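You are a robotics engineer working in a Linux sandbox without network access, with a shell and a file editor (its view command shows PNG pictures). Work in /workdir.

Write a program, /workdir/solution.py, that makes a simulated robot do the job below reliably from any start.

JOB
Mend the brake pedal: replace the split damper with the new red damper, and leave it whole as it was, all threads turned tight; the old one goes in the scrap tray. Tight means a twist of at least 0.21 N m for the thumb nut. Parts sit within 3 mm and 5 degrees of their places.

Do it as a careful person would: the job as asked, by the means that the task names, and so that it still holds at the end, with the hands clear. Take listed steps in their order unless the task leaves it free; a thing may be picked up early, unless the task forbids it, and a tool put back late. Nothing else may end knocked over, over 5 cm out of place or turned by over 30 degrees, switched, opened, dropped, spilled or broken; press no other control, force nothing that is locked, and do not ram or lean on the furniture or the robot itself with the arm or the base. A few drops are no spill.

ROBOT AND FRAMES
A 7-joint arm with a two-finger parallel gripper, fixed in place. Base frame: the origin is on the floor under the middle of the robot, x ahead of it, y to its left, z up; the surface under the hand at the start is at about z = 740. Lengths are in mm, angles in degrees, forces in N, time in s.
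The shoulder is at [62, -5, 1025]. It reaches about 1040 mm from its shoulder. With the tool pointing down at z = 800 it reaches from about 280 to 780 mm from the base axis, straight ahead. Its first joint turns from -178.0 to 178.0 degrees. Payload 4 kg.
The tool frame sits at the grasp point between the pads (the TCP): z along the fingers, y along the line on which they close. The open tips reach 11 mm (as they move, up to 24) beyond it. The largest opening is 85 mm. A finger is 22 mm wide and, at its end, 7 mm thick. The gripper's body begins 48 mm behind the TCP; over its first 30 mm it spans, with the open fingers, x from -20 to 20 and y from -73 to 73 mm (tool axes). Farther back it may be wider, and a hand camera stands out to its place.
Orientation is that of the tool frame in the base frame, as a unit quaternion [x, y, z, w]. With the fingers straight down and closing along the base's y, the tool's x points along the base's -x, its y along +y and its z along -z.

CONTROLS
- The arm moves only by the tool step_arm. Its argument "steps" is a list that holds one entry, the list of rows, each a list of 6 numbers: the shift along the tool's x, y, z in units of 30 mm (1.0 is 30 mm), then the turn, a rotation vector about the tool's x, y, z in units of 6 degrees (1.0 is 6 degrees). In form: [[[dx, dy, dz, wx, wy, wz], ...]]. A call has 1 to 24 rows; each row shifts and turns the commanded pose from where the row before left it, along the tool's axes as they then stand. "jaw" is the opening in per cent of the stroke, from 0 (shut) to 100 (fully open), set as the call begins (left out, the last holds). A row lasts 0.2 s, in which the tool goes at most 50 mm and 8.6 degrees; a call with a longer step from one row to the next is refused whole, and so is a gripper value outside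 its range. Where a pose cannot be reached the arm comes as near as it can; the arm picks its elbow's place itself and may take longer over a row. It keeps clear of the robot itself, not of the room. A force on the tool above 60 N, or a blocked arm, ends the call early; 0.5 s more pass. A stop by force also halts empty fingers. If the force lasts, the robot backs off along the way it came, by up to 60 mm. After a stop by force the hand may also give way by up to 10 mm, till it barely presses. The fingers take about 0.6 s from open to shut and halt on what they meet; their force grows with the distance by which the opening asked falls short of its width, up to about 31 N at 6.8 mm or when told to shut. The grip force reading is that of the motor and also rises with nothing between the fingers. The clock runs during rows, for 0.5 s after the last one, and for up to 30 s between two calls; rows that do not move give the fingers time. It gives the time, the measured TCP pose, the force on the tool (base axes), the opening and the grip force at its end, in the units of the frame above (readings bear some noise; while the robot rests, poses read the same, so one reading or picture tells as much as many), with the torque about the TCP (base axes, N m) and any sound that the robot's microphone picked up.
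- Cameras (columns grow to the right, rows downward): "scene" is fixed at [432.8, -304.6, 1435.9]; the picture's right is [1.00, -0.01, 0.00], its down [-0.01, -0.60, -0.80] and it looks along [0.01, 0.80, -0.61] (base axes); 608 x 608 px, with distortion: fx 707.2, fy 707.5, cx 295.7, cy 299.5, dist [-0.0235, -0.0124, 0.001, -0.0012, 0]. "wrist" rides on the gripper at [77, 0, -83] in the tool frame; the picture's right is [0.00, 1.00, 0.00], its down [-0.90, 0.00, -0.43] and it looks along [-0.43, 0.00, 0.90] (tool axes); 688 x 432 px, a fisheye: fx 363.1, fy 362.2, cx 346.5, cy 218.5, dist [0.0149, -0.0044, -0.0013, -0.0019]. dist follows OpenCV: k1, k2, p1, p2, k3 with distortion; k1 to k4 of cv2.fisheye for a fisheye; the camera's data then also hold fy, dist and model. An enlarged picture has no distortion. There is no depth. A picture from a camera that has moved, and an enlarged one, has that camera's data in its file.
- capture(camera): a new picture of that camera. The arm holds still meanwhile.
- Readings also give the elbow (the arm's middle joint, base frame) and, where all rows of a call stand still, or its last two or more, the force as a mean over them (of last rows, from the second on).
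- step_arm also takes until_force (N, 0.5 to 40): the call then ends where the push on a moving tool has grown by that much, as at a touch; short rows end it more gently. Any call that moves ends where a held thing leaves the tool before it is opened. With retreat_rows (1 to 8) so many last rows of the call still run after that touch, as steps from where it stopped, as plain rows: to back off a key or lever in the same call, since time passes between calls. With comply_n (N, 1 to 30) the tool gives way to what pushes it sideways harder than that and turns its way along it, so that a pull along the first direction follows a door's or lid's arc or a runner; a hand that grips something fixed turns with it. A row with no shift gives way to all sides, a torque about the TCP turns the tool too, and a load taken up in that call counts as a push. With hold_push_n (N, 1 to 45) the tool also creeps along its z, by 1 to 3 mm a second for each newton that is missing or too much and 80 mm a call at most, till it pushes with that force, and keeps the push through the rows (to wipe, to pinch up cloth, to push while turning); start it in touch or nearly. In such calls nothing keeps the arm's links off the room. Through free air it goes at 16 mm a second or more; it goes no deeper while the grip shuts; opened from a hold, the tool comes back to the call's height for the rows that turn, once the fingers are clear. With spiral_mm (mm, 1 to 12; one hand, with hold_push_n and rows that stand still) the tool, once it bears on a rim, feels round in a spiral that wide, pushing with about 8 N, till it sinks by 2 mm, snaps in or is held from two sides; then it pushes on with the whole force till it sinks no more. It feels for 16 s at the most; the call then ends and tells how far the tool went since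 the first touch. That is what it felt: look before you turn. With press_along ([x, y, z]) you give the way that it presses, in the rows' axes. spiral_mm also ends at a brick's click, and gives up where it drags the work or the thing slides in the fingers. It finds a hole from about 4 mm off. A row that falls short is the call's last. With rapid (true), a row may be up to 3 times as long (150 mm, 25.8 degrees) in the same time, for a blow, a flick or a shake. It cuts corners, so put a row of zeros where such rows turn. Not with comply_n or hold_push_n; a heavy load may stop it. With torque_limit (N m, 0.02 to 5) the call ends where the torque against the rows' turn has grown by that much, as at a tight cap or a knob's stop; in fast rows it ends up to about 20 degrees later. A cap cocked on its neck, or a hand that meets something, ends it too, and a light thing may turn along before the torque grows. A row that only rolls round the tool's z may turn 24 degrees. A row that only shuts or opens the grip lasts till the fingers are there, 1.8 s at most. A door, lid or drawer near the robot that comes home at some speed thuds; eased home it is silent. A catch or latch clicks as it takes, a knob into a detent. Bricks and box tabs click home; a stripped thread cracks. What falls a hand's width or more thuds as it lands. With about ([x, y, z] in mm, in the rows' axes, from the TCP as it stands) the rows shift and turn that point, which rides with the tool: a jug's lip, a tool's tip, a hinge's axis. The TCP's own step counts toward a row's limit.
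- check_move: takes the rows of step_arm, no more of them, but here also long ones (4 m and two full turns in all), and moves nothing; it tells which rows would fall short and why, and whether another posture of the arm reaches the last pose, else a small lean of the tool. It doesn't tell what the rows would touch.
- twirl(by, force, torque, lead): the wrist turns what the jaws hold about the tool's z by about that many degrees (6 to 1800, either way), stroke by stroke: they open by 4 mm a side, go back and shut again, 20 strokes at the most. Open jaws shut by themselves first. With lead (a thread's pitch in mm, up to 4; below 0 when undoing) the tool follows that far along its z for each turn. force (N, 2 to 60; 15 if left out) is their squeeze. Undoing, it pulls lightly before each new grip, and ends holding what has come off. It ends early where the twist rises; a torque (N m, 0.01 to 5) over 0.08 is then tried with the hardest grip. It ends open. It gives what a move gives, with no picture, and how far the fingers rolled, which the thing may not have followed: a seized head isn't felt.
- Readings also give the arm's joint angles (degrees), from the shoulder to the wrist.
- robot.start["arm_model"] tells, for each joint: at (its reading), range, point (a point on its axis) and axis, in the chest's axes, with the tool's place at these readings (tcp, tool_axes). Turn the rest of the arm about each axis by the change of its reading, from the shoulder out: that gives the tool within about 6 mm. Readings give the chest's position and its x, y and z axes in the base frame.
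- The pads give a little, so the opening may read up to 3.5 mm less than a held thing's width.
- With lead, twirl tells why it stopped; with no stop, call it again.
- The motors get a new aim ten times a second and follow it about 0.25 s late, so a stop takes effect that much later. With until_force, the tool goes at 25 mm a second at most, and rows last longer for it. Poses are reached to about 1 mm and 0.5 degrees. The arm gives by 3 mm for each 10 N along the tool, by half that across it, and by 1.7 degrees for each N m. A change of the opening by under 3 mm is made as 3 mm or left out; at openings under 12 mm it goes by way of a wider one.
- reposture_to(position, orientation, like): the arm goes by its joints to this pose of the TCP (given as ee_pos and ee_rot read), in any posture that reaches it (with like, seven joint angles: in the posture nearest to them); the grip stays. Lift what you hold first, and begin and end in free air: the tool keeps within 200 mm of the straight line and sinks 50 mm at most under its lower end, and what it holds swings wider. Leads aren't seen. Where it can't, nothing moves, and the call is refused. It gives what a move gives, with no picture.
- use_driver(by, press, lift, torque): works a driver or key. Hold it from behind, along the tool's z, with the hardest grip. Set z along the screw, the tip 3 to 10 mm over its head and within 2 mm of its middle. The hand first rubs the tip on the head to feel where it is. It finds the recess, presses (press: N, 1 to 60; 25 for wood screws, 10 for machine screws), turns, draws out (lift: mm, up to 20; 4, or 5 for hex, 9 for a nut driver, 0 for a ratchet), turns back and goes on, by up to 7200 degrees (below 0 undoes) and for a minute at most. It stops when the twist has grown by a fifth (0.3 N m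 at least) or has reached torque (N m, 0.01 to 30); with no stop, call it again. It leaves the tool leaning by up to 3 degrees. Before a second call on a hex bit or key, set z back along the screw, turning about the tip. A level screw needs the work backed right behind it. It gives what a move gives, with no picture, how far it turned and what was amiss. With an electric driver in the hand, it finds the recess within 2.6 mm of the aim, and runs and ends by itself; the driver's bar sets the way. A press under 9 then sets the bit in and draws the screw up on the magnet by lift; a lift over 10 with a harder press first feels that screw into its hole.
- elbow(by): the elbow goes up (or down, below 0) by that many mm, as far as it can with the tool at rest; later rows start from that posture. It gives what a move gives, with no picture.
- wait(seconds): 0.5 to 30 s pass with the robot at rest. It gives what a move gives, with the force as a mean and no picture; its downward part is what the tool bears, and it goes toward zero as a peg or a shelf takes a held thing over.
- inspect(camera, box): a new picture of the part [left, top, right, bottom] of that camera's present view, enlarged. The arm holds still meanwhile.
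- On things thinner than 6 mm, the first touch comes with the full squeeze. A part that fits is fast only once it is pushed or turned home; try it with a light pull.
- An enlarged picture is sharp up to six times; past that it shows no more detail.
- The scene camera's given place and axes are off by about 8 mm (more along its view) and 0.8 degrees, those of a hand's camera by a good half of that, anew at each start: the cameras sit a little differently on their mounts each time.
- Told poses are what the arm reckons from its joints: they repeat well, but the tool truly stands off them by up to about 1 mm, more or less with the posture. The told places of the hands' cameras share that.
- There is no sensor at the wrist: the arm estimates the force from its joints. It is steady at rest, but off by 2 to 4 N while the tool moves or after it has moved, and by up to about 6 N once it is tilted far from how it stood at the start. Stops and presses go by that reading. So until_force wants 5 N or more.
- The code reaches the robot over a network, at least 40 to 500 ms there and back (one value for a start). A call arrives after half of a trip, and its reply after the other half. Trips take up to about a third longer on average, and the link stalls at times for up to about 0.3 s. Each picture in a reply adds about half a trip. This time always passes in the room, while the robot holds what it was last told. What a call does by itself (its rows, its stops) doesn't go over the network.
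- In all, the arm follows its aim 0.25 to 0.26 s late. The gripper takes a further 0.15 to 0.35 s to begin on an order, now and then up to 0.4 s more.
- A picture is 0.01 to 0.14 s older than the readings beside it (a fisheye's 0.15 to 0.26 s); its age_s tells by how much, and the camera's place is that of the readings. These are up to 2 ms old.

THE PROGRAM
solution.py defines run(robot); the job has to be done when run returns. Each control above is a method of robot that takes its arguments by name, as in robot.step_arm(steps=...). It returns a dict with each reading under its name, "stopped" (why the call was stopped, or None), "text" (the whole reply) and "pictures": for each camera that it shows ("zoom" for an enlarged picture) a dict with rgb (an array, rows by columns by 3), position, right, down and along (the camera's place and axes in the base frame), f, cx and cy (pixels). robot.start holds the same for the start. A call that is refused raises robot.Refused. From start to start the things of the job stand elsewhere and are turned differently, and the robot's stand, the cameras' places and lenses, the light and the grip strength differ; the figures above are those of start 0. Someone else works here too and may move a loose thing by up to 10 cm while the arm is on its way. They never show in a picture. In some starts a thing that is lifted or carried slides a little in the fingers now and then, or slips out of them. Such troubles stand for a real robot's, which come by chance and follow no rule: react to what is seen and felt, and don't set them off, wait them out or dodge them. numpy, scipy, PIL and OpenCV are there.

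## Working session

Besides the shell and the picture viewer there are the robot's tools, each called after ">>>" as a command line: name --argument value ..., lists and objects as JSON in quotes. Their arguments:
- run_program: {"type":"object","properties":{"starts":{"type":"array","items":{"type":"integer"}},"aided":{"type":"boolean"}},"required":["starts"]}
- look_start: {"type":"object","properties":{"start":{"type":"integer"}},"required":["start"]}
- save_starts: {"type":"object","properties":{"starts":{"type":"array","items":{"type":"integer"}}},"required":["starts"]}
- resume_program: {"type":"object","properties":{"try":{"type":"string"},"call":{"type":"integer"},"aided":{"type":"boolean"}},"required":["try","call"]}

Start 0 reads:
t: 0.0
ee_pos: [381.7, 256.2, 1100.7]
ee_rot: [0.0, 1.0, 0.0, 0.0]
ft_force: [0.0, 0.0, 0.0]
moment: [0.0, 0.0, 0.0]
gripper_width: 85.3
grasp_force: 0.1
joint angles: [25.6, 14.4, -17.1, 80.4, 4.2, 85.8, 137.5]
elbow: [155.0, 39.0, 1433.2]
chest position: [-0.2, 0.2, 1024.7]
chest axes: [[1.0, 0.0, 0.0], [0.0, 1.0, 0.0], [0.0, 0.0, 1.0]]
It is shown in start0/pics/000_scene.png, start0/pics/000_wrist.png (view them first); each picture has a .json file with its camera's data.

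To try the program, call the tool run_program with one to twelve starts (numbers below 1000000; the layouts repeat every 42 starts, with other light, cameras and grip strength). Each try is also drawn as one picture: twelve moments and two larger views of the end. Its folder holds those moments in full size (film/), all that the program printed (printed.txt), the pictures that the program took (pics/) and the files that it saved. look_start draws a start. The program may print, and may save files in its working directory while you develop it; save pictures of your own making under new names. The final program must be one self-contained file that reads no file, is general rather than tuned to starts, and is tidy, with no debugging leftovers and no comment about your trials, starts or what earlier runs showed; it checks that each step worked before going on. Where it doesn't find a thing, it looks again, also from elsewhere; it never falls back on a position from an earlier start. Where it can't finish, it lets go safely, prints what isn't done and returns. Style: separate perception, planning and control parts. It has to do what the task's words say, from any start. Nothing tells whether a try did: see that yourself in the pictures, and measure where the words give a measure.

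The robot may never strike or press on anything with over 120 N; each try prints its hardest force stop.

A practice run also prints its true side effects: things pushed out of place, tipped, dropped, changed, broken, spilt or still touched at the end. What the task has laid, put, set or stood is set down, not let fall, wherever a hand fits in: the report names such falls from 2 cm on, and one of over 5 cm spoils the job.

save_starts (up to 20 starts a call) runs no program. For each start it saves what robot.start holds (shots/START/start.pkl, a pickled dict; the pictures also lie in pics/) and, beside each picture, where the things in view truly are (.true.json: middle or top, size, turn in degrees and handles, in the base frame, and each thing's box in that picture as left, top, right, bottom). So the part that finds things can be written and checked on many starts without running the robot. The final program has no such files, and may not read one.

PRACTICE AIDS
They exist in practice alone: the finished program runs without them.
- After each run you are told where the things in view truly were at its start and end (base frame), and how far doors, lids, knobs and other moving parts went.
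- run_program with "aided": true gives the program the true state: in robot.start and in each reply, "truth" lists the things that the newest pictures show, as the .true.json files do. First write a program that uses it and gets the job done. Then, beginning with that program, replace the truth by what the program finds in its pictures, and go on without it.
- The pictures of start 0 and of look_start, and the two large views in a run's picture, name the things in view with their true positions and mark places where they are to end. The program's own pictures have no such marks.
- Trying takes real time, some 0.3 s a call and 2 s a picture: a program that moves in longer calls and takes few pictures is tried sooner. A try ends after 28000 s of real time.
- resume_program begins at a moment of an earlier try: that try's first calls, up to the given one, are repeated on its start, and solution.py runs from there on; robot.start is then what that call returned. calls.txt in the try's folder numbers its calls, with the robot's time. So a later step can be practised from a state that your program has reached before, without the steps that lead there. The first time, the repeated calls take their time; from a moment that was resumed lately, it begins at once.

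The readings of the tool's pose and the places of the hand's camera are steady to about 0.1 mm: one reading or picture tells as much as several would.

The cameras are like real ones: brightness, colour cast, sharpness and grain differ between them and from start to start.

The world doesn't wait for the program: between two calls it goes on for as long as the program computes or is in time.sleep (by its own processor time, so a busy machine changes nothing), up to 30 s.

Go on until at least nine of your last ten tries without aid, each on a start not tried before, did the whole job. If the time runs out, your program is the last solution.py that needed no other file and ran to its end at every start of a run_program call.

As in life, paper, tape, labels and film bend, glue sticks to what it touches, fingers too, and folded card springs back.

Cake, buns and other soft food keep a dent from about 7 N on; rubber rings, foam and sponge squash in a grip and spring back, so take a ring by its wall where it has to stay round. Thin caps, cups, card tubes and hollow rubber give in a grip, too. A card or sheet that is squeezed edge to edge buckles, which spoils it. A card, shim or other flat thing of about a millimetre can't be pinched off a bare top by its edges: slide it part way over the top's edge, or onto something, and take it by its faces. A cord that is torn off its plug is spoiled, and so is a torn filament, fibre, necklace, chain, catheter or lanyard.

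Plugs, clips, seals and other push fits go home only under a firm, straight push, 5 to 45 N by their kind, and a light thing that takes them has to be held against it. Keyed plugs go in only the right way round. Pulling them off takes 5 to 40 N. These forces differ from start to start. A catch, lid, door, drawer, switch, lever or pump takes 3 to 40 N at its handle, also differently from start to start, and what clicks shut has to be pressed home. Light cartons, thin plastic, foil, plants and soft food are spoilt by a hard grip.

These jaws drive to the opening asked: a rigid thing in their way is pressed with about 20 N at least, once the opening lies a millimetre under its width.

```bash
cd /workdir; ls -laR . | head -50; cat start0/pics/*.json; nproc; free -g; python3 -c "import sys, cv2, numpy, scipy; print(sys.version, cv2.__version__, numpy.__version__, scipy.__version__)"
```

```text
.:
total 16
drwxr-xr-x  4 agent agent 4096 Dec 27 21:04 .
drwxr-xr-x 22 root  root  4096 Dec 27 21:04 ..
drwxr-xr-x  2 agent agent 4096 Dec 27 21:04 pics
drwxr-xr-x  3 agent agent 4096 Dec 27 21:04 start0

./pics:
total 8
drwxr-xr-x 2 agent agent 4096 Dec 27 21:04 .
drwxr-xr-x 4 agent agent 4096 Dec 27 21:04 ..

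./start0:
total 12
drwxr-xr-x 3 agent agent 4096 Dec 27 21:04 .
drwxr-xr-x 4 agent agent 4096 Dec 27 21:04 ..
drwxr-xr-x 2 agent agent 4096 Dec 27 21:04 pics

./start0/pics:
total 960
drwxr-xr-x 2 agent agent   4096 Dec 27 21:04 .
drwxr-xr-x 3 agent agent   4096 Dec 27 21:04 ..
-rw-r--r-- 1 agent agent    275 Jan  1  1970 000_scene.json
-rw-r--r-- 1 agent agent 565054 Jan  1  1970 000_scene.png
-rw-r--r-- 1 agent agent    272 Jan  1  1970 000_wrist.json
-rw-r--r-- 1 agent agent 398498 Jan  1  1970 000_wrist.png
{"position": [432.8, -304.6, 1435.9], "right": [0.9999, -0.0114, 0.0], "down": [-0.0069, -0.605, -0.7962], "along": [0.0091, 0.7961, -0.6051], "f": 707.2, "cx": 295.7, "cy": 299.5, "fy": 707.5, "dist": [-0.0235, -0.0124, 0.001, -0.0012, 0], "model": "radial", "age_s": 0.021}{"position": [304.9, 255.7, 1183.9], "right": [0.0001, 1.0, -0.0013], "down": [0.9027, 0.0004, 0.4302], "along": [0.4302, -0.0012, -0.9027], "f": 363.1, "cx": 346.5, "cy": 218.5, "fy": 362.2, "dist": [0.0149, -0.0044, -0.0013, -0.0019], "model": "fisheye", "age_s": 0.223}2
               total        used        free      shared  buff/cache   available
Mem:               3           0           3           0           0           3
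Swap:              0           0           0
3.13.15 (main, Aug  5 2026, 12:25:43) [GCC 15.3.0] 4.12.0 2.3.5 1.16.1
```

View /workdir/start0/pics/000_scene.png

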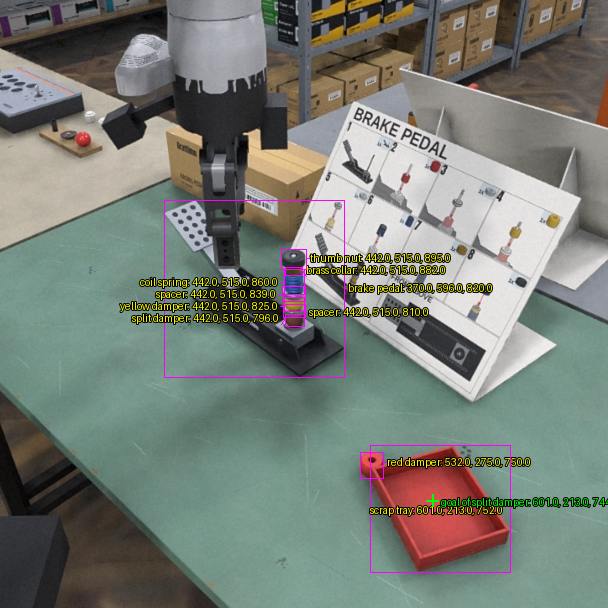

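View /workdir/start0/pics/000_wrist.png

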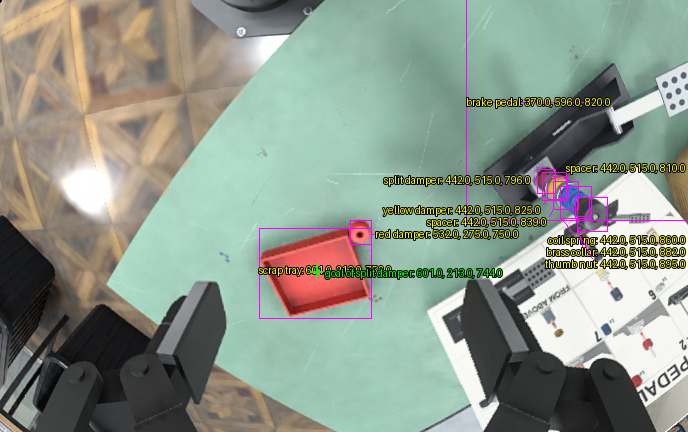

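>>> save_starts --starts '[0,1,2,3,4,5,6,7,8,9,10,11,12,13,14,15,16,17,18,19]'

```text
shots/0: start.pkl, pics/000_scene.true.json, pics/000_wrist.true.json
shots/1: start.pkl, pics/000_scene.true.json, pics/000_wrist.true.json
shots/2: start.pkl, pics/000_scene.true.json, pics/000_wrist.true.json
shots/3: start.pkl, pics/000_scene.true.json, pics/000_wrist.true.json
shots/4: start.pkl, pics/000_scene.true.json, pics/000_wrist.true.json
shots/5: start.pkl, pics/000_scene.true.json, pics/000_wrist.true.json
shots/6: start.pkl, pics/000_scene.true.json, pics/000_wrist.true.json
shots/7: start.pkl, pics/000_scene.true.json, pics/000_wrist.true.json
shots/8: start.pkl, pics/000_scene.true.json, pics/000_wrist.true.json
shots/9: start.pkl, pics/000_scene.true.json, pics/000_wrist.true.json
shots/10: start.pkl, pics/000_scene.true.json, pics/000_wrist.true.json
shots/11: start.pkl, pics/000_scene.true.json, pics/000_wrist.true.json
shots/12: start.pkl, pics/000_scene.true.json, pics/000_wrist.true.json
shots/13: start.pkl, pics/000_scene.true.json, pics/000_wrist.true.json
shots/14: start.pkl, pics/000_scene.true.json, pics/000_wrist.true.json
shots/15: start.pkl, pics/000_scene.true.json, pics/000_wrist.true.json
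shots/16: start.pkl, pics/000_scene.true.json, pics/000_wrist.true.json
shots/17: start.pkl, pics/000_scene.true.json, pics/000_wrist.true.json
shots/18: start.pkl, pics/000_scene.true.json, pics/000_wrist.true.json
shots/19: start.pkl, pics/000_scene.true.json, pics/000_wrist.true.json
```

>>> save_starts --starts '[20,21,22,23,24,25,26,27,28,29,30,31,32,33,34,35,36,37,38,39]'

```text
shots/20: start.pkl, pics/000_scene.true.json, pics/000_wrist.true.json
shots/21: start.pkl, pics/000_scene.true.json, pics/000_wrist.true.json
shots/22: start.pkl, pics/000_scene.true.json, pics/000_wrist.true.json
shots/23: start.pkl, pics/000_scene.true.json, pics/000_wrist.true.json
shots/24: start.pkl, pics/000_scene.true.json, pics/000_wrist.true.json
shots/25: start.pkl, pics/000_scene.true.json, pics/000_wrist.true.json
shots/26: start.pkl, pics/000_scene.true.json, pics/000_wrist.true.json
shots/27: start.pkl, pics/000_scene.true.json, pics/000_wrist.true.json
shots/28: start.pkl, pics/000_scene.true.json, pics/000_wrist.true.json
shots/29: start.pkl, pics/000_scene.true.json, pics/000_wrist.true.json
shots/30: start.pkl, pics/000_scene.true.json, pics/000_wrist.true.json
shots/31: start.pkl, pics/000_scene.true.json, pics/000_wrist.true.json
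shots/32: start.pkl, pics/000_scene.true.json, pics/000_wrist.true.json
shots/33: start.pkl, pics/000_scene.true.json, pics/000_wrist.true.json
shots/34: start.pkl, pics/000_scene.true.json, pics/000_wrist.true.json
shots/35: start.pkl, pics/000_scene.true.json, pics/000_wrist.true.json
shots/36: start.pkl, pics/000_scene.true.json, pics/000_wrist.true.json
shots/37: start.pkl, pics/000_scene.true.json, pics/000_wrist.true.json
shots/38: start.pkl, pics/000_scene.true.json, pics/000_wrist.true.json
shots/39: start.pkl, pics/000_scene.true.json, pics/000_wrist.true.json
```

```bash
cd /workdir; ls -R shots/0; cat shots/0/pics/000_scene.true.json; echo; cat shots/0/pics/000_wrist.true.json; python3 -c "
import pickle
s=pickle.load(open('shots/0/start.pkl','rb'))
for k,v in s.items():
    if k=='pictures':
        for c,p in v.items():
            print(c,{a:(b if a!='rgb' else b.shape) for a,b in p.items()})
    else: print(k,v)
"
```

```text
shots/0:
pics
start.pkl

shots/0/pics:
000_scene.json
000_scene.png
000_scene.true.json
000_wrist.json
000_wrist.png
000_wrist.true.json
{"time_s": 0.0, "things": [{"name": "brake pedal", "centre": [370.0, 596.0, 820.0], "size": [336.0, 90.0, 161.0], "yaw": -48.0, "tilt": 0, "foot_top_z": [740.0, 901.0], "box": [164, 200, 344, 377]}, {"name": "red damper", "centre": [532.0, 275.0, 750.0], "size": [28.0, 27.0, 20.0], "yaw": -37.0, "tilt": 0, "foot_top_z": [740.0, 760.0], "box": [360, 452, 383, 478]}, {"name": "spacer", "centre": [442.0, 515.0, 810.0], "size": [32.0, 30.0, 9.0], "yaw": -48.0, "tilt": 0, "foot_top_z": [806.0, 815.0], "box": [283, 304, 305, 317]}, {"name": "yellow damper", "centre": [442.0, 515.0, 825.0], "size": [28.0, 27.0, 20.0], "yaw": -48.0, "tilt": 0, "foot_top_z": [815.0, 835.0], "box": [284, 297, 304, 311]}, {"name":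 "spacer", "centre": [442.0, 515.0, 839.0], "size": [32.0, 30.0, 9.0], "yaw": -48.0, "tilt": 0, "foot_top_z": [835.0, 844.0], "box": [282, 286, 305, 301]}, {"name": "coil spring", "centre": [442.0, 515.0, 860.0], "size": [28.0, 27.0, 32.0], "yaw": -48.0, "tilt": 0, "foot_top_z": [844.0, 876.0], "box": [284, 269, 304, 294]}, {"name": "brass collar", "centre": [442.0, 515.0, 882.0], "size": [24.0, 23.0, 12.0], "yaw": -48.0, "tilt": 0, "foot_top_z": [876.0, 888.0], "box": [285, 267, 302, 275]}, {"name": "thumb nut", "centre": [442.0, 515.0, 895.0], "size": [32.0, 30.0, 14.0], "yaw": -48.0, "tilt": 0, "foot_top_z": [888.0, 902.0], "box": [281, 249, 306, 269]}, {"name": "split damper", "centre": [442.0, 515.0, 796.0], "size": [28.0, 27.0, 20.0], "yaw": -48.0, "tilt": 0, "foot_top_z": [786.0, 806.0], "box": [285, 314, 304, 326]}, {"name": "scrap tray", "top": [601.0, 213.0, 744.0], "size": [118.0, 98.0], "yaw": 107.0}, {"name": "scrap tray", "centre": [601.0, 213.0, 752.0], "size": [130.0, 110.0, 25.0], "yaw": 107.0, "tilt": 0, "foot_top_z": [740.0, 765.0], "box": [370, 445, 510, 572]}]}
{"time_s": 0.0, "things": [{"name": "brake pedal", "centre": [370.0, 596.0, 820.0], "size": [336.0, 90.0, 161.0], "yaw": -48.0, "tilt": 0, "foot_top_z": [740.0, 901.0], "box": [466, -14, 728, 220]}, {"name": "red damper", "centre": [532.0, 275.0, 750.0], "size": [28.0, 27.0, 20.0], "yaw": -37.0, "tilt": 0, "foot_top_z": [740.0, 760.0], "box": [350, 220, 371, 244]}, {"name": "spacer", "centre": [442.0, 515.0, 810.0], "size": [32.0, 30.0, 9.0], "yaw": -48.0, "tilt": 0, "foot_top_z": [806.0, 815.0], "box": [542, 172, 566, 200]}, {"name": "yellow damper", "centre": [442.0, 515.0, 825.0], "size": [28.0, 27.0, 20.0], "yaw": -48.0, "tilt": 0, "foot_top_z": [815.0, 835.0], "box": [547, 176, 567, 199]},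 {"name": "spacer", "centre": [442.0, 515.0, 839.0], "size": [32.0, 30.0, 9.0], "yaw": -48.0, "tilt": 0, "foot_top_z": [835.0, 844.0], "box": [553, 181, 578, 209]}, {"name": "coil spring", "centre": [442.0, 515.0, 860.0], "size": [28.0, 27.0, 32.0], "yaw": -48.0, "tilt": 0, "foot_top_z": [844.0, 876.0], "box": [560, 186, 591, 218]}, {"name": "brass collar", "centre": [442.0, 515.0, 882.0], "size": [24.0, 23.0, 12.0], "yaw": -48.0, "tilt": 0, "foot_top_z": [876.0, 888.0], "box": [575, 197, 589, 216]}, {"name": "thumb nut", "centre": [442.0, 515.0, 895.0], "size": [32.0, 30.0, 14.0], "yaw": -48.0, "tilt": 0, "foot_top_z": [888.0, 902.0], "box": [577, 197, 607, 231]}, {"name": "split damper", "centre": [442.0, 515.0, 796.0], "size": [28.0, 27.0, 20.0], "yaw": -48.0, "tilt": 0, "foot_top_z": [786.0, 806.0], "box": [537, 169, 555, 193]}, {"name": "scrap tray", "top": [601.0, 213.0, 744.0], "size": [118.0, 98.0], "yaw": 107.0}, {"name": "scrap tray", "centre": [601.0, 213.0, 752.0], "size": [130.0, 110.0, 25.0], "yaw": 107.0, "tilt": 0, "foot_top_z": [740.0, 765.0], "box": [259, 228, 371, 318]}]}stopped None
text t: 0.0
ee_pos: [381.7, 256.2, 1100.7]
ee_rot: [0.0, 1.0, 0.0, 0.0]
ft_force: [0.0, 0.0, 0.0]
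moment: [0.0, 0.0, 0.0]
gripper_width: 85.3
grasp_force: 0.1
joint angles: [25.6, 14.4, -17.1, 80.4, 4.2, 85.8, 137.5]
elbow: [155.0, 39.0, 1433.2]
chest position: [-0.2, 0.2, 1024.7]
chest axes: [[1.0, 0.0, 0.0], [0.0, 1.0, 0.0], [0.0, 0.0, 1.0]]
t 0.0
ee_pos [381.7, 256.2, 1100.7]
ee_rot [0.0, 1.0, 0.0, 0.0]
ft_force [0.0, 0.0, 0.0]
moment [0.0, 0.0, 0.0]
gripper_width 85.3
grasp_force 0.1
joint angles [25.6, 14.4, -17.1, 80.4, 4.2, 85.8, 137.5]
elbow [155.0, 39.0, 1433.2]
chest position [-0.2, 0.2, 1024.7]
chest axes [[1.0, 0.0, 0.0], [0.0, 1.0, 0.0], [0.0, 0.0, 1.0]]
scene {'position': array([ 432.8, -304.6, 1435.9]), 'right': array([ 0.9999, -0.0114,  0.    ]), 'down': array([-0.0069, -0.605 , -0.7962]), 'along': array([ 0.0091,  0.7961, -0.6051]), 'f': 707.2, 'cx': 295.7, 'cy': 299.5, 'fy': 707.5, 'dist': array([-0.0235, -0.0124,  0.001 , -0.0012,  0.    ]), 'model': 'radial', 'age_s': 0.021, 'rgb': (608, 608, 3)}
wrist {'position': array([ 304.9,  255.7, 1183.9]), 'right': array([ 1.0e-04,  1.0e+00, -1.3e-03]), 'down': array([9.027e-01, 4.000e-04, 4.302e-01]), 'along': array([ 0.4302, -0.0012, -0.9027]), 'f': 363.1, 'cx': 346.5, 'cy': 218.5, 'fy': 362.2, 'dist': array([ 0.0149, -0.0044, -0.0013, -0.0019]), 'model': 'fisheye', 'age_s': 0.223, 'rgb': (432, 688, 3)}
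arm_model {'at': [25.64, 14.41, -17.07, 80.4, 4.2, 85.82, 137.53], 'range': [[-175.0, 175.0], [-126.0, 126.0], [-175.0, 175.0], [2.0, 145.0], [-175.0, 175.0], [-117.0, 117.0], [-175.0, 175.0]], 'point': [[60.0, 0.0, -128.4], [62.3, -4.8, 0.0], [112.3, 12.1, 203.8], [155.2, 39.4, 408.0], [304.2, 184.6, 393.2], [382.0, 256.1, 385.5], [381.8, 256.2, 218.0]], 'axis': [[0.0, 0.0, 1.0], [-0.4326, 0.9016, 0.0], [-0.2244, -0.1077, -0.9685], [-0.6699, 0.7388, 0.0731], [-0.7352, -0.6739, 0.073], [-0.6757, 0.7372, 0.0001], [0.0002, 0.0, 1.0]], 'slides': [False, False, False, False, False, False, False], 'tcp': [381.8, 256.2, 76.0], 'tool_axes': [[-1.0, -0.0006, 0.0002], [-0.0006, 1.0, 0.0], [-0.0002, 0.0, -1.0]]}
```

>>> save_starts --starts '[40,41,42,43,44]'

```text
shots/40: start.pkl, pics/000_scene.true.json, pics/000_wrist.true.json
shots/41: start.pkl, pics/000_scene.true.json, pics/000_wrist.true.json
shots/42: start.pkl, pics/000_scene.true.json, pics/000_wrist.true.json
shots/43: start.pkl, pics/000_scene.true.json, pics/000_wrist.true.json
shots/44: start.pkl, pics/000_scene.true.json, pics/000_wrist.true.json
```

```bash
cd /workdir; cat > tab.py <<'E'
import pickle,json,sys,numpy as np
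for i in range(45):
    s=pickle.load(open(f'shots/{i}/start.pkl','rb'))
    t=json.load(open(f'shots/{i}/pics/000_scene.true.json'))['things']
    tw=json.load(open(f'shots/{i}/pics/000_wrist.true.json'))['things']
    st=sorted([x for x in t if x['name'] not in('brake pedal','red damper','scrap tray')],key=lambda x:x['centre'][2])
    d={x['name']:x for x in t}
    print(i,'ee',s['ee_pos'],s['ee_rot'],'cam',s['pictures']['scene']['position'], len(t),len(tw))
    print('   pedal',d['brake pedal']['centre'],d['brake pedal']['yaw'],d['brake pedal']['size'],'rod',st[0]['centre'][:2],round(np.hypot(*st[0]['centre'][:2])),'red',d.get('red damper',{}).get('centre'),'tray',d['scrap tray']['centre'],d['scrap tray']['yaw'],d['scrap tray']['size'])
    print('   ',[(x['name'],x['foot_top_z'],x['size'][0]) for x in st])
E
python3 tab.py
```

```text
0 ee [381.7, 256.2, 1100.7] [0.0, 1.0, 0.0, 0.0] cam [ 432.8 -304.6 1435.9] 11 11
   pedal [370.0, 596.0, 820.0] -48.0 [336.0, 90.0, 161.0] rod [442.0, 515.0] 679 red [532.0, 275.0, 750.0] tray [601.0, 213.0, 752.0] 107.0 [130.0, 110.0, 25.0]
    [('split damper', [786.0, 806.0], 28.0), ('spacer', [806.0, 815.0], 32.0), ('yellow damper', [815.0, 835.0], 28.0), ('spacer', [835.0, 844.0], 32.0), ('coil spring', [844.0, 876.0], 28.0), ('brass collar', [876.0, 888.0], 24.0), ('thumb nut', [888.0, 902.0], 32.0)]
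1 ee [345.8, 148.0, 1134.8] [0.0, 1.0, 0.0, 0.0] cam [-300.9  710.  1549.3] 10 10Traceback (most recent call last):
  File "/workdir/tab.py", line 9, in <module>
    print('   pedal',d['brake pedal']['centre'],d['brake pedal']['yaw'],d['brake pedal']['size'],'rod',st[0]['centre'][:2],round(np.hypot(*st[0]['centre'][:2])),'red',d.get('red damper',{}).get('centre'),'tray',d['scrap tray']['centre'],d['scrap tray']['yaw'],d['scrap tray']['size'])
                                                                                                                                                                                                                   ~~~~~~~~~~~~~~~^^^^^^^^^^
KeyError: 'centre'
```

```bash
cd /workdir; cat > tab.py <<'E'
import pickle,json,sys,numpy as np
for i in range(45):
    s=pickle.load(open(f'shots/{i}/start.pkl','rb'))
    t=json.load(open(f'shots/{i}/pics/000_scene.true.json'))['things']
    tw=json.load(open(f'shots/{i}/pics/000_wrist.true.json'))['things']
    al={}
    for x in t+tw:
        if 'centre' in x: al[(x['name'],tuple(x['centre']))]=x
    al=list(al.values())
    st=sorted([x for x in al if x['name'] not in('brake pedal','red damper','scrap tray')],key=lambda x:x['centre'][2])
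    d={x['name']:x for x in al}
    g=lambda n,k:[int(v) for v in np.atleast_1d(d.get(n,{}).get(k,[]))]
    print(i,'ee',[int(v) for v in s['ee_pos']],'cam',s['pictures']['scene']['position'].astype(int), len(t),len(tw),'ped',g('brake pedal','yaw'),g('brake pedal','size'),'rod',st[0]['centre'][:2],round(np.hypot(*st[0]['centre'][:2])),'red',g('red damper','centre'),'tray',g('scrap tray','centre'),g('scrap tray','yaw'))
    print('   ',' '.join(f"{x['name'][:6]}:{int(x['foot_top_z'][0])}-{int(x['foot_top_z'][1])}/{int(x['size'][0])}" for x in st))
E
python3 tab.py
```

```text
0 ee [381, 256, 1100] cam [ 432 -304 1435] 11 11 ped [-48] [336, 90, 161] rod [442.0, 515.0] 679 red [532, 275, 750] tray [601, 213, 752] [107]
    split :786-806/28 spacer:806-815/32 yellow:815-835/28 spacer:835-844/32 coil s:844-876/28 brass :876-888/24 thumb :888-902/32
1 ee [345, 148, 1134] cam [-300  710 1549] 10 10 ped [-41] [336, 90, 161] rod [265.0, 582.0] 639 red [366, 240, 750] tray [] []
    split :786-806/28 spacer:806-815/32 yellow:815-835/28 spacer:835-844/32 coil s:844-876/28 brass :876-888/24 thumb :888-902/32
2 ee [479, 255, 1086] cam [  82 -760 1632] 11 11 ped [-122] [336, 90, 161] rod [435.0, 111.0] 449 red [306, -13, 750] tray [] []
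    split :786-806/28 spacer:806-815/32 yellow:815-835/28 spacer:835-844/32 coil s:844-876/28 leafle:740-1005/420 brass :876-888/24 thumb :888-902/32
3 ee [-31, 440, 1045] cam [ 358 -191 1405] 10 10 ped [-16] [336, 90, 161] rod [218.0, 672.0] 706 red [337, 365, 750] tray [] []
    split :786-806/28 spacer:806-815/32 yellow:815-835/28 spacer:835-844/32 coil s:844-876/28 brass :876-888/24 thumb :888-902/32
4 ee [465, 57, 1045] cam [-316  593 1355] 11 11 ped [-61] [336, 90, 161] rod [371.0, 336.0] 501 red [396, 239, 750] tray [566, 226, 752] [-45]
    split :786-806/28 spacer:806-815/32 yellow:815-835/28 spacer:835-844/32 coil s:844-876/28 brass :876-888/24 thumb :888-902/32
5 ee [-82, 367, 1127] cam [-371  682 1435] 10 10 ped [-60] [336, 90, 161] rod [209.0, 396.0] 448 red [205, 350, 760] tray [] []
    split :786-806/28 spacer:806-815/32 yellow:815-835/28 spacer:835-844/32 coil s:844-876/28 brass :876-888/24 thumb :888-902/32
6 ee [-106, 409, 1078] cam [ 727 -496 1636] 10 10 ped [-21] [336, 90, 161] rod [309.0, 558.0] 638 red [437, 262, 750] tray [] []
    split :786-806/28 spacer:806-815/32 yellow:815-835/28 spacer:835-844/32 coil s:844-876/28 brass :876-888/24 thumb :888-902/32
7 ee [167, 337, 1090] cam [ 175 -472 1628] 10 10 ped [-43] [336, 90, 161] rod [266.0, 512.0] 577 red [364, 317, 750] tray [] []
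    split :786-806/28 spacer:806-815/32 yellow:815-835/28 spacer:835-844/32 coil s:844-876/28 brass :876-888/24 thumb :888-902/32
8 ee [394, 235, 1132] cam [ 247 -766 1075] 10 10 ped [-95] [336, 90, 161] rod [523.0, 18.0] 523 red [443, -76, 750] tray [] []
    split :786-806/28 spacer:806-815/32 yellow:815-835/28 spacer:835-844/32 coil s:844-876/28 brass :876-888/24 thumb :888-902/32
9 ee [461, 287, 1061] cam [ 384 -533 1631] 12 12 ped [-43] [336, 90, 161] rod [392.0, 491.0] 628 red [428, 228, 750] tray [279, 362, 752] [-120]
    split :786-806/28 spacer:806-815/32 yellow:815-835/28 spacer:835-844/32 coil s:844-876/28 leafle:740-1005/420 brass :876-888/24 thumb :888-902/32
10 ee [422, 183, 1078] cam [-387  614 1432] 11 11 ped [-26] [336, 90, 161] rod [476.0, 532.0] 714 red [442, 230, 750] tray [321, 281, 752] [12]
    split :786-806/28 spacer:806-815/32 yellow:815-835/28 spacer:835-844/32 coil s:844-876/28 brass :876-888/24 thumb :888-902/32
11 ee [451, 87, 1098] cam [ 718 -105 1526] 11 11 ped [-50] [336, 90, 161] rod [455.0, 384.0] 595 red [525, 261, 750] tray [614, 316, 752] [74]
    split :786-806/28 spacer:806-815/32 yellow:815-835/28 spacer:835-844/32 coil s:844-876/28 brass :876-888/24 thumb :888-902/32
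12 ee [189, 325, 1112] cam [ 894 -453 1532] 10 10 ped [-3] [336, 90, 161] rod [423.0, 536.0] 683 red [345, 372, 750] tray [] []
    split :786-806/28 spacer:806-815/32 yellow:815-835/28 spacer:835-844/32 coil s:844-876/28 brass :876-888/24 thumb :888-902/32
13 ee [-10, 376, 1128] cam [ 683 -484 1539] 10 10 ped [-23] [336, 90, 161] rod [401.0, 595.0] 718 red [410, 275, 750] tray [] []
    split :786-806/28 spacer:806-815/32 yellow:815-835/28 spacer:835-844/32 coil s:844-876/28 brass :876-888/24 thumb :888-902/32
14 ee [458, 291, 1044] cam [-784  508 2099] 12 12 ped [-24] [336, 90, 161] rod [325.0, 522.0] 615 red [446, 337, 750] tray [566, 226, 752] [-45]
    split :786-806/28 spacer:806-815/32 yellow:815-835/28 spacer:835-844/32 coil s:844-876/28 leafle:740-1005/420 brass :876-888/24 thumb :888-902/32
15 ee [479, -85, 1074] cam [-191  795 1652] 12 12 ped [-88] [336, 90, 161] rod [368.0, 7.0] 368 red [387, -92, 750] tray [520, 88, 752] [92]
    split :786-806/28 spacer:806-815/32 yellow:815-835/28 spacer:835-844/32 coil s:844-876/28 leafle:740-1005/420 brass :876-888/24 thumb :888-902/32
16 ee [-107, 359, 1096] cam [ 316 -292 1925] 10 10 ped [-3] [336, 90, 161] rod [233.0, 539.0] 587 red [405, 426, 750] tray [] []
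    split :786-806/28 spacer:806-815/32 yellow:815-835/28 spacer:835-844/32 coil s:844-876/28 brass :876-888/24 thumb :888-902/32
17 ee [430, -116, 1141] cam [ 349 -535 1408] 11 11 ped [-114] [336, 90, 161] rod [386.0, 211.0] 440 red [323, -4, 750] tray [455, -60, 752] [52]
    split :786-806/28 spacer:806-815/32 yellow:815-835/28 spacer:835-844/32 coil s:844-876/28 brass :876-888/24 thumb :888-902/32
18 ee [126, 354, 1133] cam [ 303 -171 1494] 11 11 ped [-7] [336, 90, 161] rod [363.0, 574.0] 679 red [325, 316, 750] tray [243, 309, 752] [-52]
    split :786-806/28 spacer:806-815/32 yellow:815-835/28 spacer:835-844/32 coil s:844-876/28 brass :876-888/24 thumb :888-902/32
19 ee [-97, 363, 1101] cam [ 449 -245 1369] 10 10 ped [-28] [336, 90, 161] rod [174.0, 592.0] 617 red [239, 299, 750] tray [] []
    split :786-806/28 spacer:806-815/32 yellow:815-835/28 spacer:835-844/32 coil s:844-876/28 brass :876-888/24 thumb :888-902/32
20 ee [502, 41, 1051] cam [-560  814 1633] 10 10 ped [-41] [336, 90, 161] rod [371.0, 349.0] 509 red [325, 390, 759] tray [] []
    split :786-806/28 spacer:806-815/32 yellow:815-835/28 spacer:835-844/32 coil s:844-876/28 brass :876-888/24 thumb :888-902/32
21 ee [-98, 363, 1071] cam [ 341 -472 1747] 10 10 ped [-72] [336, 90, 161] rod [273.0, 536.0] 602 red [339, 218, 750] tray [] []
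    split :786-806/28 spacer:806-815/32 yellow:815-835/28 spacer:835-844/32 coil s:844-876/28 brass :876-888/24 thumb :888-902/32
22 ee [419, 188, 1098] cam [-367  494 1418] 11 11 ped [-15] [336, 90, 161] rod [322.0, 619.0] 698 red [274, 351, 750] tray [474, 437, 752] [-108]
    split :786-806/28 spacer:806-815/32 yellow:815-835/28 spacer:835-844/32 coil s:844-876/28 brass :876-888/24 thumb :888-902/32
23 ee [260, 378, 1092] cam [ 442 -701 1532] 11 11 ped [-69] [336, 90, 161] rod [304.0, 411.0] 511 red [307, 265, 750] tray [] []
    split :786-806/28 spacer:806-815/32 yellow:815-835/28 spacer:835-844/32 coil s:844-876/28 leafle:740-1005/420 brass :876-888/24 thumb :888-902/32
24 ee [72, 368, 1143] cam [ 525 -155 1947] 10 10 ped [16] [336, 90, 161] rod [240.0, 636.0] 680 red [387, 310, 750] tray [] []
    split :786-806/28 spacer:806-815/32 yellow:815-835/28 spacer:835-844/32 coil s:844-876/28 brass :876-888/24 thumb :888-902/32
25 ee [476, 263, 1082] cam [-291  407 1501] 11 11 ped [-26] [336, 90, 161] rod [355.0, 421.0] 551 red [350, 307, 753] tray [566, 368, 752] [-45]
    split :786-806/28 spacer:806-815/32 yellow:815-835/28 spacer:835-844/32 coil s:844-876/28 brass :876-888/24 thumb :888-902/32
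26 ee [305, 296, 1126] cam [-388  743 1490] 11 11 ped [-33] [336, 90, 161] rod [147.0, 491.0] 513 red [238, 359, 750] tray [326, 392, 752] [-27]
    split :786-806/28 spacer:806-815/32 yellow:815-835/28 spacer:835-844/32 coil s:844-876/28 brass :876-888/24 thumb :888-902/32
27 ee [54, 372, 1151] cam [ 625 -540 1617] 10 10 ped [-52] [336, 90, 161] rod [361.0, 480.0] 601 red [439, 330, 750] tray [] []
    split :786-806/28 spacer:806-815/32 yellow:815-835/28 spacer:835-844/32 coil s:844-876/28 brass :876-888/24 thumb :888-902/32
28 ee [277, 254, 1147] cam [ 458 -141 1497] 11 11 ped [-30] [336, 90, 161] rod [252.0, 603.0] 654 red [455, 350, 750] tray [351, 209, 752] [-126]
    split :786-806/28 spacer:806-815/32 yellow:815-835/28 spacer:835-844/32 coil s:844-876/28 brass :876-888/24 thumb :888-902/32
29 ee [485, 250, 1051] cam [-937  584 1830] 11 11 ped [-77] [336, 90, 161] rod [361.0, 447.0] 575 red [472, 241, 750] tray [528, 283, 752] [140]
    split :786-806/28 spacer:806-815/32 yellow:815-835/28 spacer:835-844/32 coil s:844-876/28 brass :876-888/24 thumb :888-902/32
30 ee [-186, 327, 1122] cam [ 558  -66 1473] 10 10 ped [-38] [336, 90, 161] rod [167.0, 630.0] 652 red [292, 292, 750] tray [] []
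    split :786-806/28 spacer:806-815/32 yellow:815-835/28 spacer:835-844/32 coil s:844-876/28 brass :876-888/24 thumb :888-902/32
31 ee [505, 48, 1061] cam [  90  711 1450] 12 12 ped [-86] [336, 90, 161] rod [515.0, 184.0] 547 red [521, 33, 750] tray [570, -29, 752] [16]
    split :786-806/28 spacer:806-815/32 yellow:815-835/28 spacer:835-844/32 coil s:844-876/28 leafle:740-1005/420 brass :876-888/24 thumb :888-902/32
32 ee [386, 319, 1046] cam [ 645 -143 1430] 11 11 ped [-3] [336, 90, 161] rod [398.0, 576.0] 700 red [288, 389, 750] tray [566, 297, 752] [-45]
    split :786-806/28 spacer:806-815/32 yellow:815-835/28 spacer:835-844/32 coil s:844-876/28 brass :876-888/24 thumb :888-902/32
33 ee [60, 371, 1122] cam [-477  541 1460] 11 11 ped [-51] [336, 90, 161] rod [314.0, 581.0] 660 red [294, 318, 750] tray [262, 414, 752] [44]
    split :786-806/28 spacer:806-815/32 yellow:815-835/28 spacer:835-844/32 coil s:844-876/28 brass :876-888/24 thumb :888-902/32
34 ee [328, 321, 1075] cam [ 718  -59 1431] 11 11 ped [-41] [336, 90, 161] rod [328.0, 550.0] 640 red [390, 413, 750] tray [601, 403, 752] [-45]
    split :786-806/28 spacer:806-815/32 yellow:815-835/28 spacer:835-844/32 coil s:844-876/28 brass :876-888/24 thumb :888-902/32
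35 ee [394, 181, 1083] cam [-790  685 2121] 11 11 ped [-9] [336, 90, 161] rod [317.0, 611.0] 688 red [412, 342, 750] tray [479, 216, 752] [104]
    split :786-806/28 spacer:806-815/32 yellow:815-835/28 spacer:835-844/32 coil s:844-876/28 brass :876-888/24 thumb :888-902/32
36 ee [428, 166, 1105] cam [-212  838 1349] 11 11 ped [-34] [336, 90, 161] rod [398.0, 447.0] 599 red [441, 346, 750] tray [566, 368, 752] [-45]
    split :786-806/28 spacer:806-815/32 yellow:815-835/28 spacer:835-844/32 coil s:844-876/28 brass :876-888/24 thumb :888-902/32
37 ee [460, 2, 1090] cam [ 379 1343 1537] 11 11 ped [-114] [336, 90, 161] rod [587.0, 381.0] 700 red [522, 157, 750] tray [666, 67, 752] [-106]
    split :786-806/28 spacer:806-815/32 yellow:815-835/28 spacer:835-844/32 coil s:844-876/28 brass :876-888/24 thumb :888-902/32
38 ee [252, 384, 1048] cam [ 106 -547 1381] 10 10 ped [-135] [336, 90, 161] rod [394.0, 111.0] 409 red [269, -101, 750] tray [] []
    split :786-806/28 spacer:806-815/32 yellow:815-835/28 spacer:835-844/32 coil s:844-876/28 brass :876-888/24 thumb :888-902/32
39 ee [93, 363, 1113] cam [-458  663 1414] 11 11 ped [-32] [336, 90, 161] rod [315.0, 512.0] 601 red [369, 207, 750] tray [269, 277, 752] [-38]
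    split :786-806/28 spacer:806-815/32 yellow:815-835/28 spacer:835-844/32 coil s:844-876/28 brass :876-888/24 thumb :888-902/32
40 ee [394, 217, 1130] cam [-850  573 1572] 11 11 ped [-39] [336, 90, 161] rod [247.0, 632.0] 679 red [317, 320, 750] tray [408, 202, 752] [48]
    split :786-806/28 spacer:806-815/32 yellow:815-835/28 spacer:835-844/32 coil s:844-876/28 brass :876-888/24 thumb :888-902/32
41 ee [435, 149, 1063] cam [ 668 -297 1347] 11 11 ped [-35] [336, 90, 161] rod [472.0, 434.0] 641 red [550, 338, 750] tray [672, 262, 752] [-45]
    split :786-806/28 spacer:806-815/32 yellow:815-835/28 spacer:835-844/32 coil s:844-876/28 brass :876-888/24 thumb :888-902/32
42 ee [370, 272, 1098] cam [ 450 -289 1455] 11 11 ped [-48] [336, 90, 161] rod [442.0, 515.0] 679 red [532, 275, 750] tray [601, 213, 752] [107]
    split :786-806/28 spacer:806-815/32 yellow:815-835/28 spacer:835-844/32 coil s:844-876/28 brass :876-888/24 thumb :888-902/32
43 ee [151, 344, 1091] cam [ 684  -64 1442] 10 10 ped [-41] [336, 90, 161] rod [265.0, 582.0] 639 red [366, 240, 750] tray [] []
    split :786-806/28 spacer:806-815/32 yellow:815-835/28 spacer:835-844/32 coil s:844-876/28 brass :876-888/24 thumb :888-902/32
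44 ee [416, -151, 1128] cam [ 421 -590 1373] 11 11 ped [-122] [336, 90, 161] rod [435.0, 111.0] 449 red [306, -13, 750] tray [460, -116, 752] [-132]
    split :786-806/28 spacer:806-815/32 yellow:815-835/28 spacer:835-844/32 coil s:844-876/28 brass :876-888/24 thumb :888-902/32
```

```bash
cd /workdir; mkdir -p view; cat > mont.py <<'E'
import pickle,sys,numpy as np,cv2
ids=[int(a) for a in sys.argv[3:]]
cam=sys.argv[1]
ims=[]
for i in ids:
    s=pickle.load(open(f'shots/{i}/start.pkl','rb'))
    im=s['pictures'][cam]['rgb'][:,:,::-1].copy()
    cv2.putText(im,str(i),(5,25),0,0.9,(0,255,255),2)
    ims.append(im)
h=max(i.shape[0] for i in ims);w=max(i.shape[1] for i in ims)
ims=[cv2.copyMakeBorder(i,0,h-i.shape[0],0,w-i.shape[1],0) for i in ims]
n=3
while len(ims)%n: ims.append(ims[0]*0)
cv2.imwrite(sys.argv[2],np.vstack([np.hstack(ims[k:k+n]) for k in range(0,len(ims),n)]))
E
python3 mont.py scene view/a.png 1 2 3 4 5 6; python3 mont.py scene view/b.png 7 8 9 10 11 12; cat shots/1/pics/000_scene.true.json | tail -c 500;  cat shots/5/pics/000_scene.true.json
```

```text
"tilt": 0, "foot_top_z": [876.0, 888.0], "box": [193, 335, 211, 343]}, {"name": "thumb nut", "centre": [265.0, 582.0, 895.0], "size": [32.0, 30.0, 14.0], "yaw": -41.0, "tilt": 0, "foot_top_z": [888.0, 902.0], "box": [187, 315, 213, 339]}, {"name": "split damper", "centre": [265.0, 582.0, 796.0], "size": [28.0, 27.0, 20.0], "yaw": -41.0, "tilt": 0, "foot_top_z": [786.0, 806.0], "box": [198, 372, 218, 385]}, {"name": "scrap tray", "top": [505.0, 361.0, 744.0], "size": [118.0, 98.0], "yaw": 81.0}]}{"time_s": 0.0, "things": [{"name": "brake pedal", "centre": [155.0, 489.0, 820.0], "size": [336.0, 90.0, 161.0], "yaw": -60.0, "tilt": 0, "foot_top_z": [740.0, 901.0], "box": [164, 302, 372, 491]}, {"name": "red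 damper", "centre": [205.0, 350.0, 760.0], "size": [28.0, 27.0, 20.0], "yaw": -61.0, "tilt": 2, "foot_top_z": [749.0, 771.0], "box": [345, 359, 364, 381]}, {"name": "spacer", "centre": [209.0, 396.0, 810.0], "size": [32.0, 30.0, 9.0], "yaw": -60.0, "tilt": 0, "foot_top_z": [806.0, 815.0], "box": [315, 347, 338, 362]}, {"name": "yellow damper", "centre": [209.0, 396.0, 825.0], "size": [28.0, 27.0, 20.0], "yaw": -60.0, "tilt": 0, "foot_top_z": [815.0, 835.0], "box": [317, 343, 337, 356]}, {"name": "spacer", "centre": [209.0, 396.0, 839.0], "size": [32.0, 30.0, 9.0], "yaw": -60.0, "tilt": 0, "foot_top_z": [835.0, 844.0], "box": [316, 331, 339, 347]}, {"name": "coil spring", "centre": [209.0, 396.0, 860.0], "size": [28.0, 27.0, 32.0], "yaw": -60.0, "tilt": 0, "foot_top_z": [844.0, 876.0], "box": [317, 315, 338, 340]}, {"name": "brass collar", "centre": [209.0, 396.0, 882.0], "size": [24.0, 23.0, 12.0], "yaw": -60.0, "tilt": 0, "foot_top_z": [876.0, 888.0], "box": [319, 316, 337, 323]}, {"name": "thumb nut", "centre": [209.0, 396.0, 895.0], "size": [32.0, 30.0, 14.0], "yaw": -60.0, "tilt": 0, "foot_top_z": [888.0, 902.0], "box": [316, 295, 341, 318]}, {"name": "split damper", "centre": [209.0, 396.0, 796.0], "size": [28.0, 27.0, 20.0], "yaw": -60.0, "tilt": 0, "foot_top_z": [786.0, 806.0], "box": [316, 358, 336, 370]}, {"name": "scrap tray", "top": [460.0, 332.0, 744.0], "size": [118.0, 98.0], "yaw": -45.0}]}
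```

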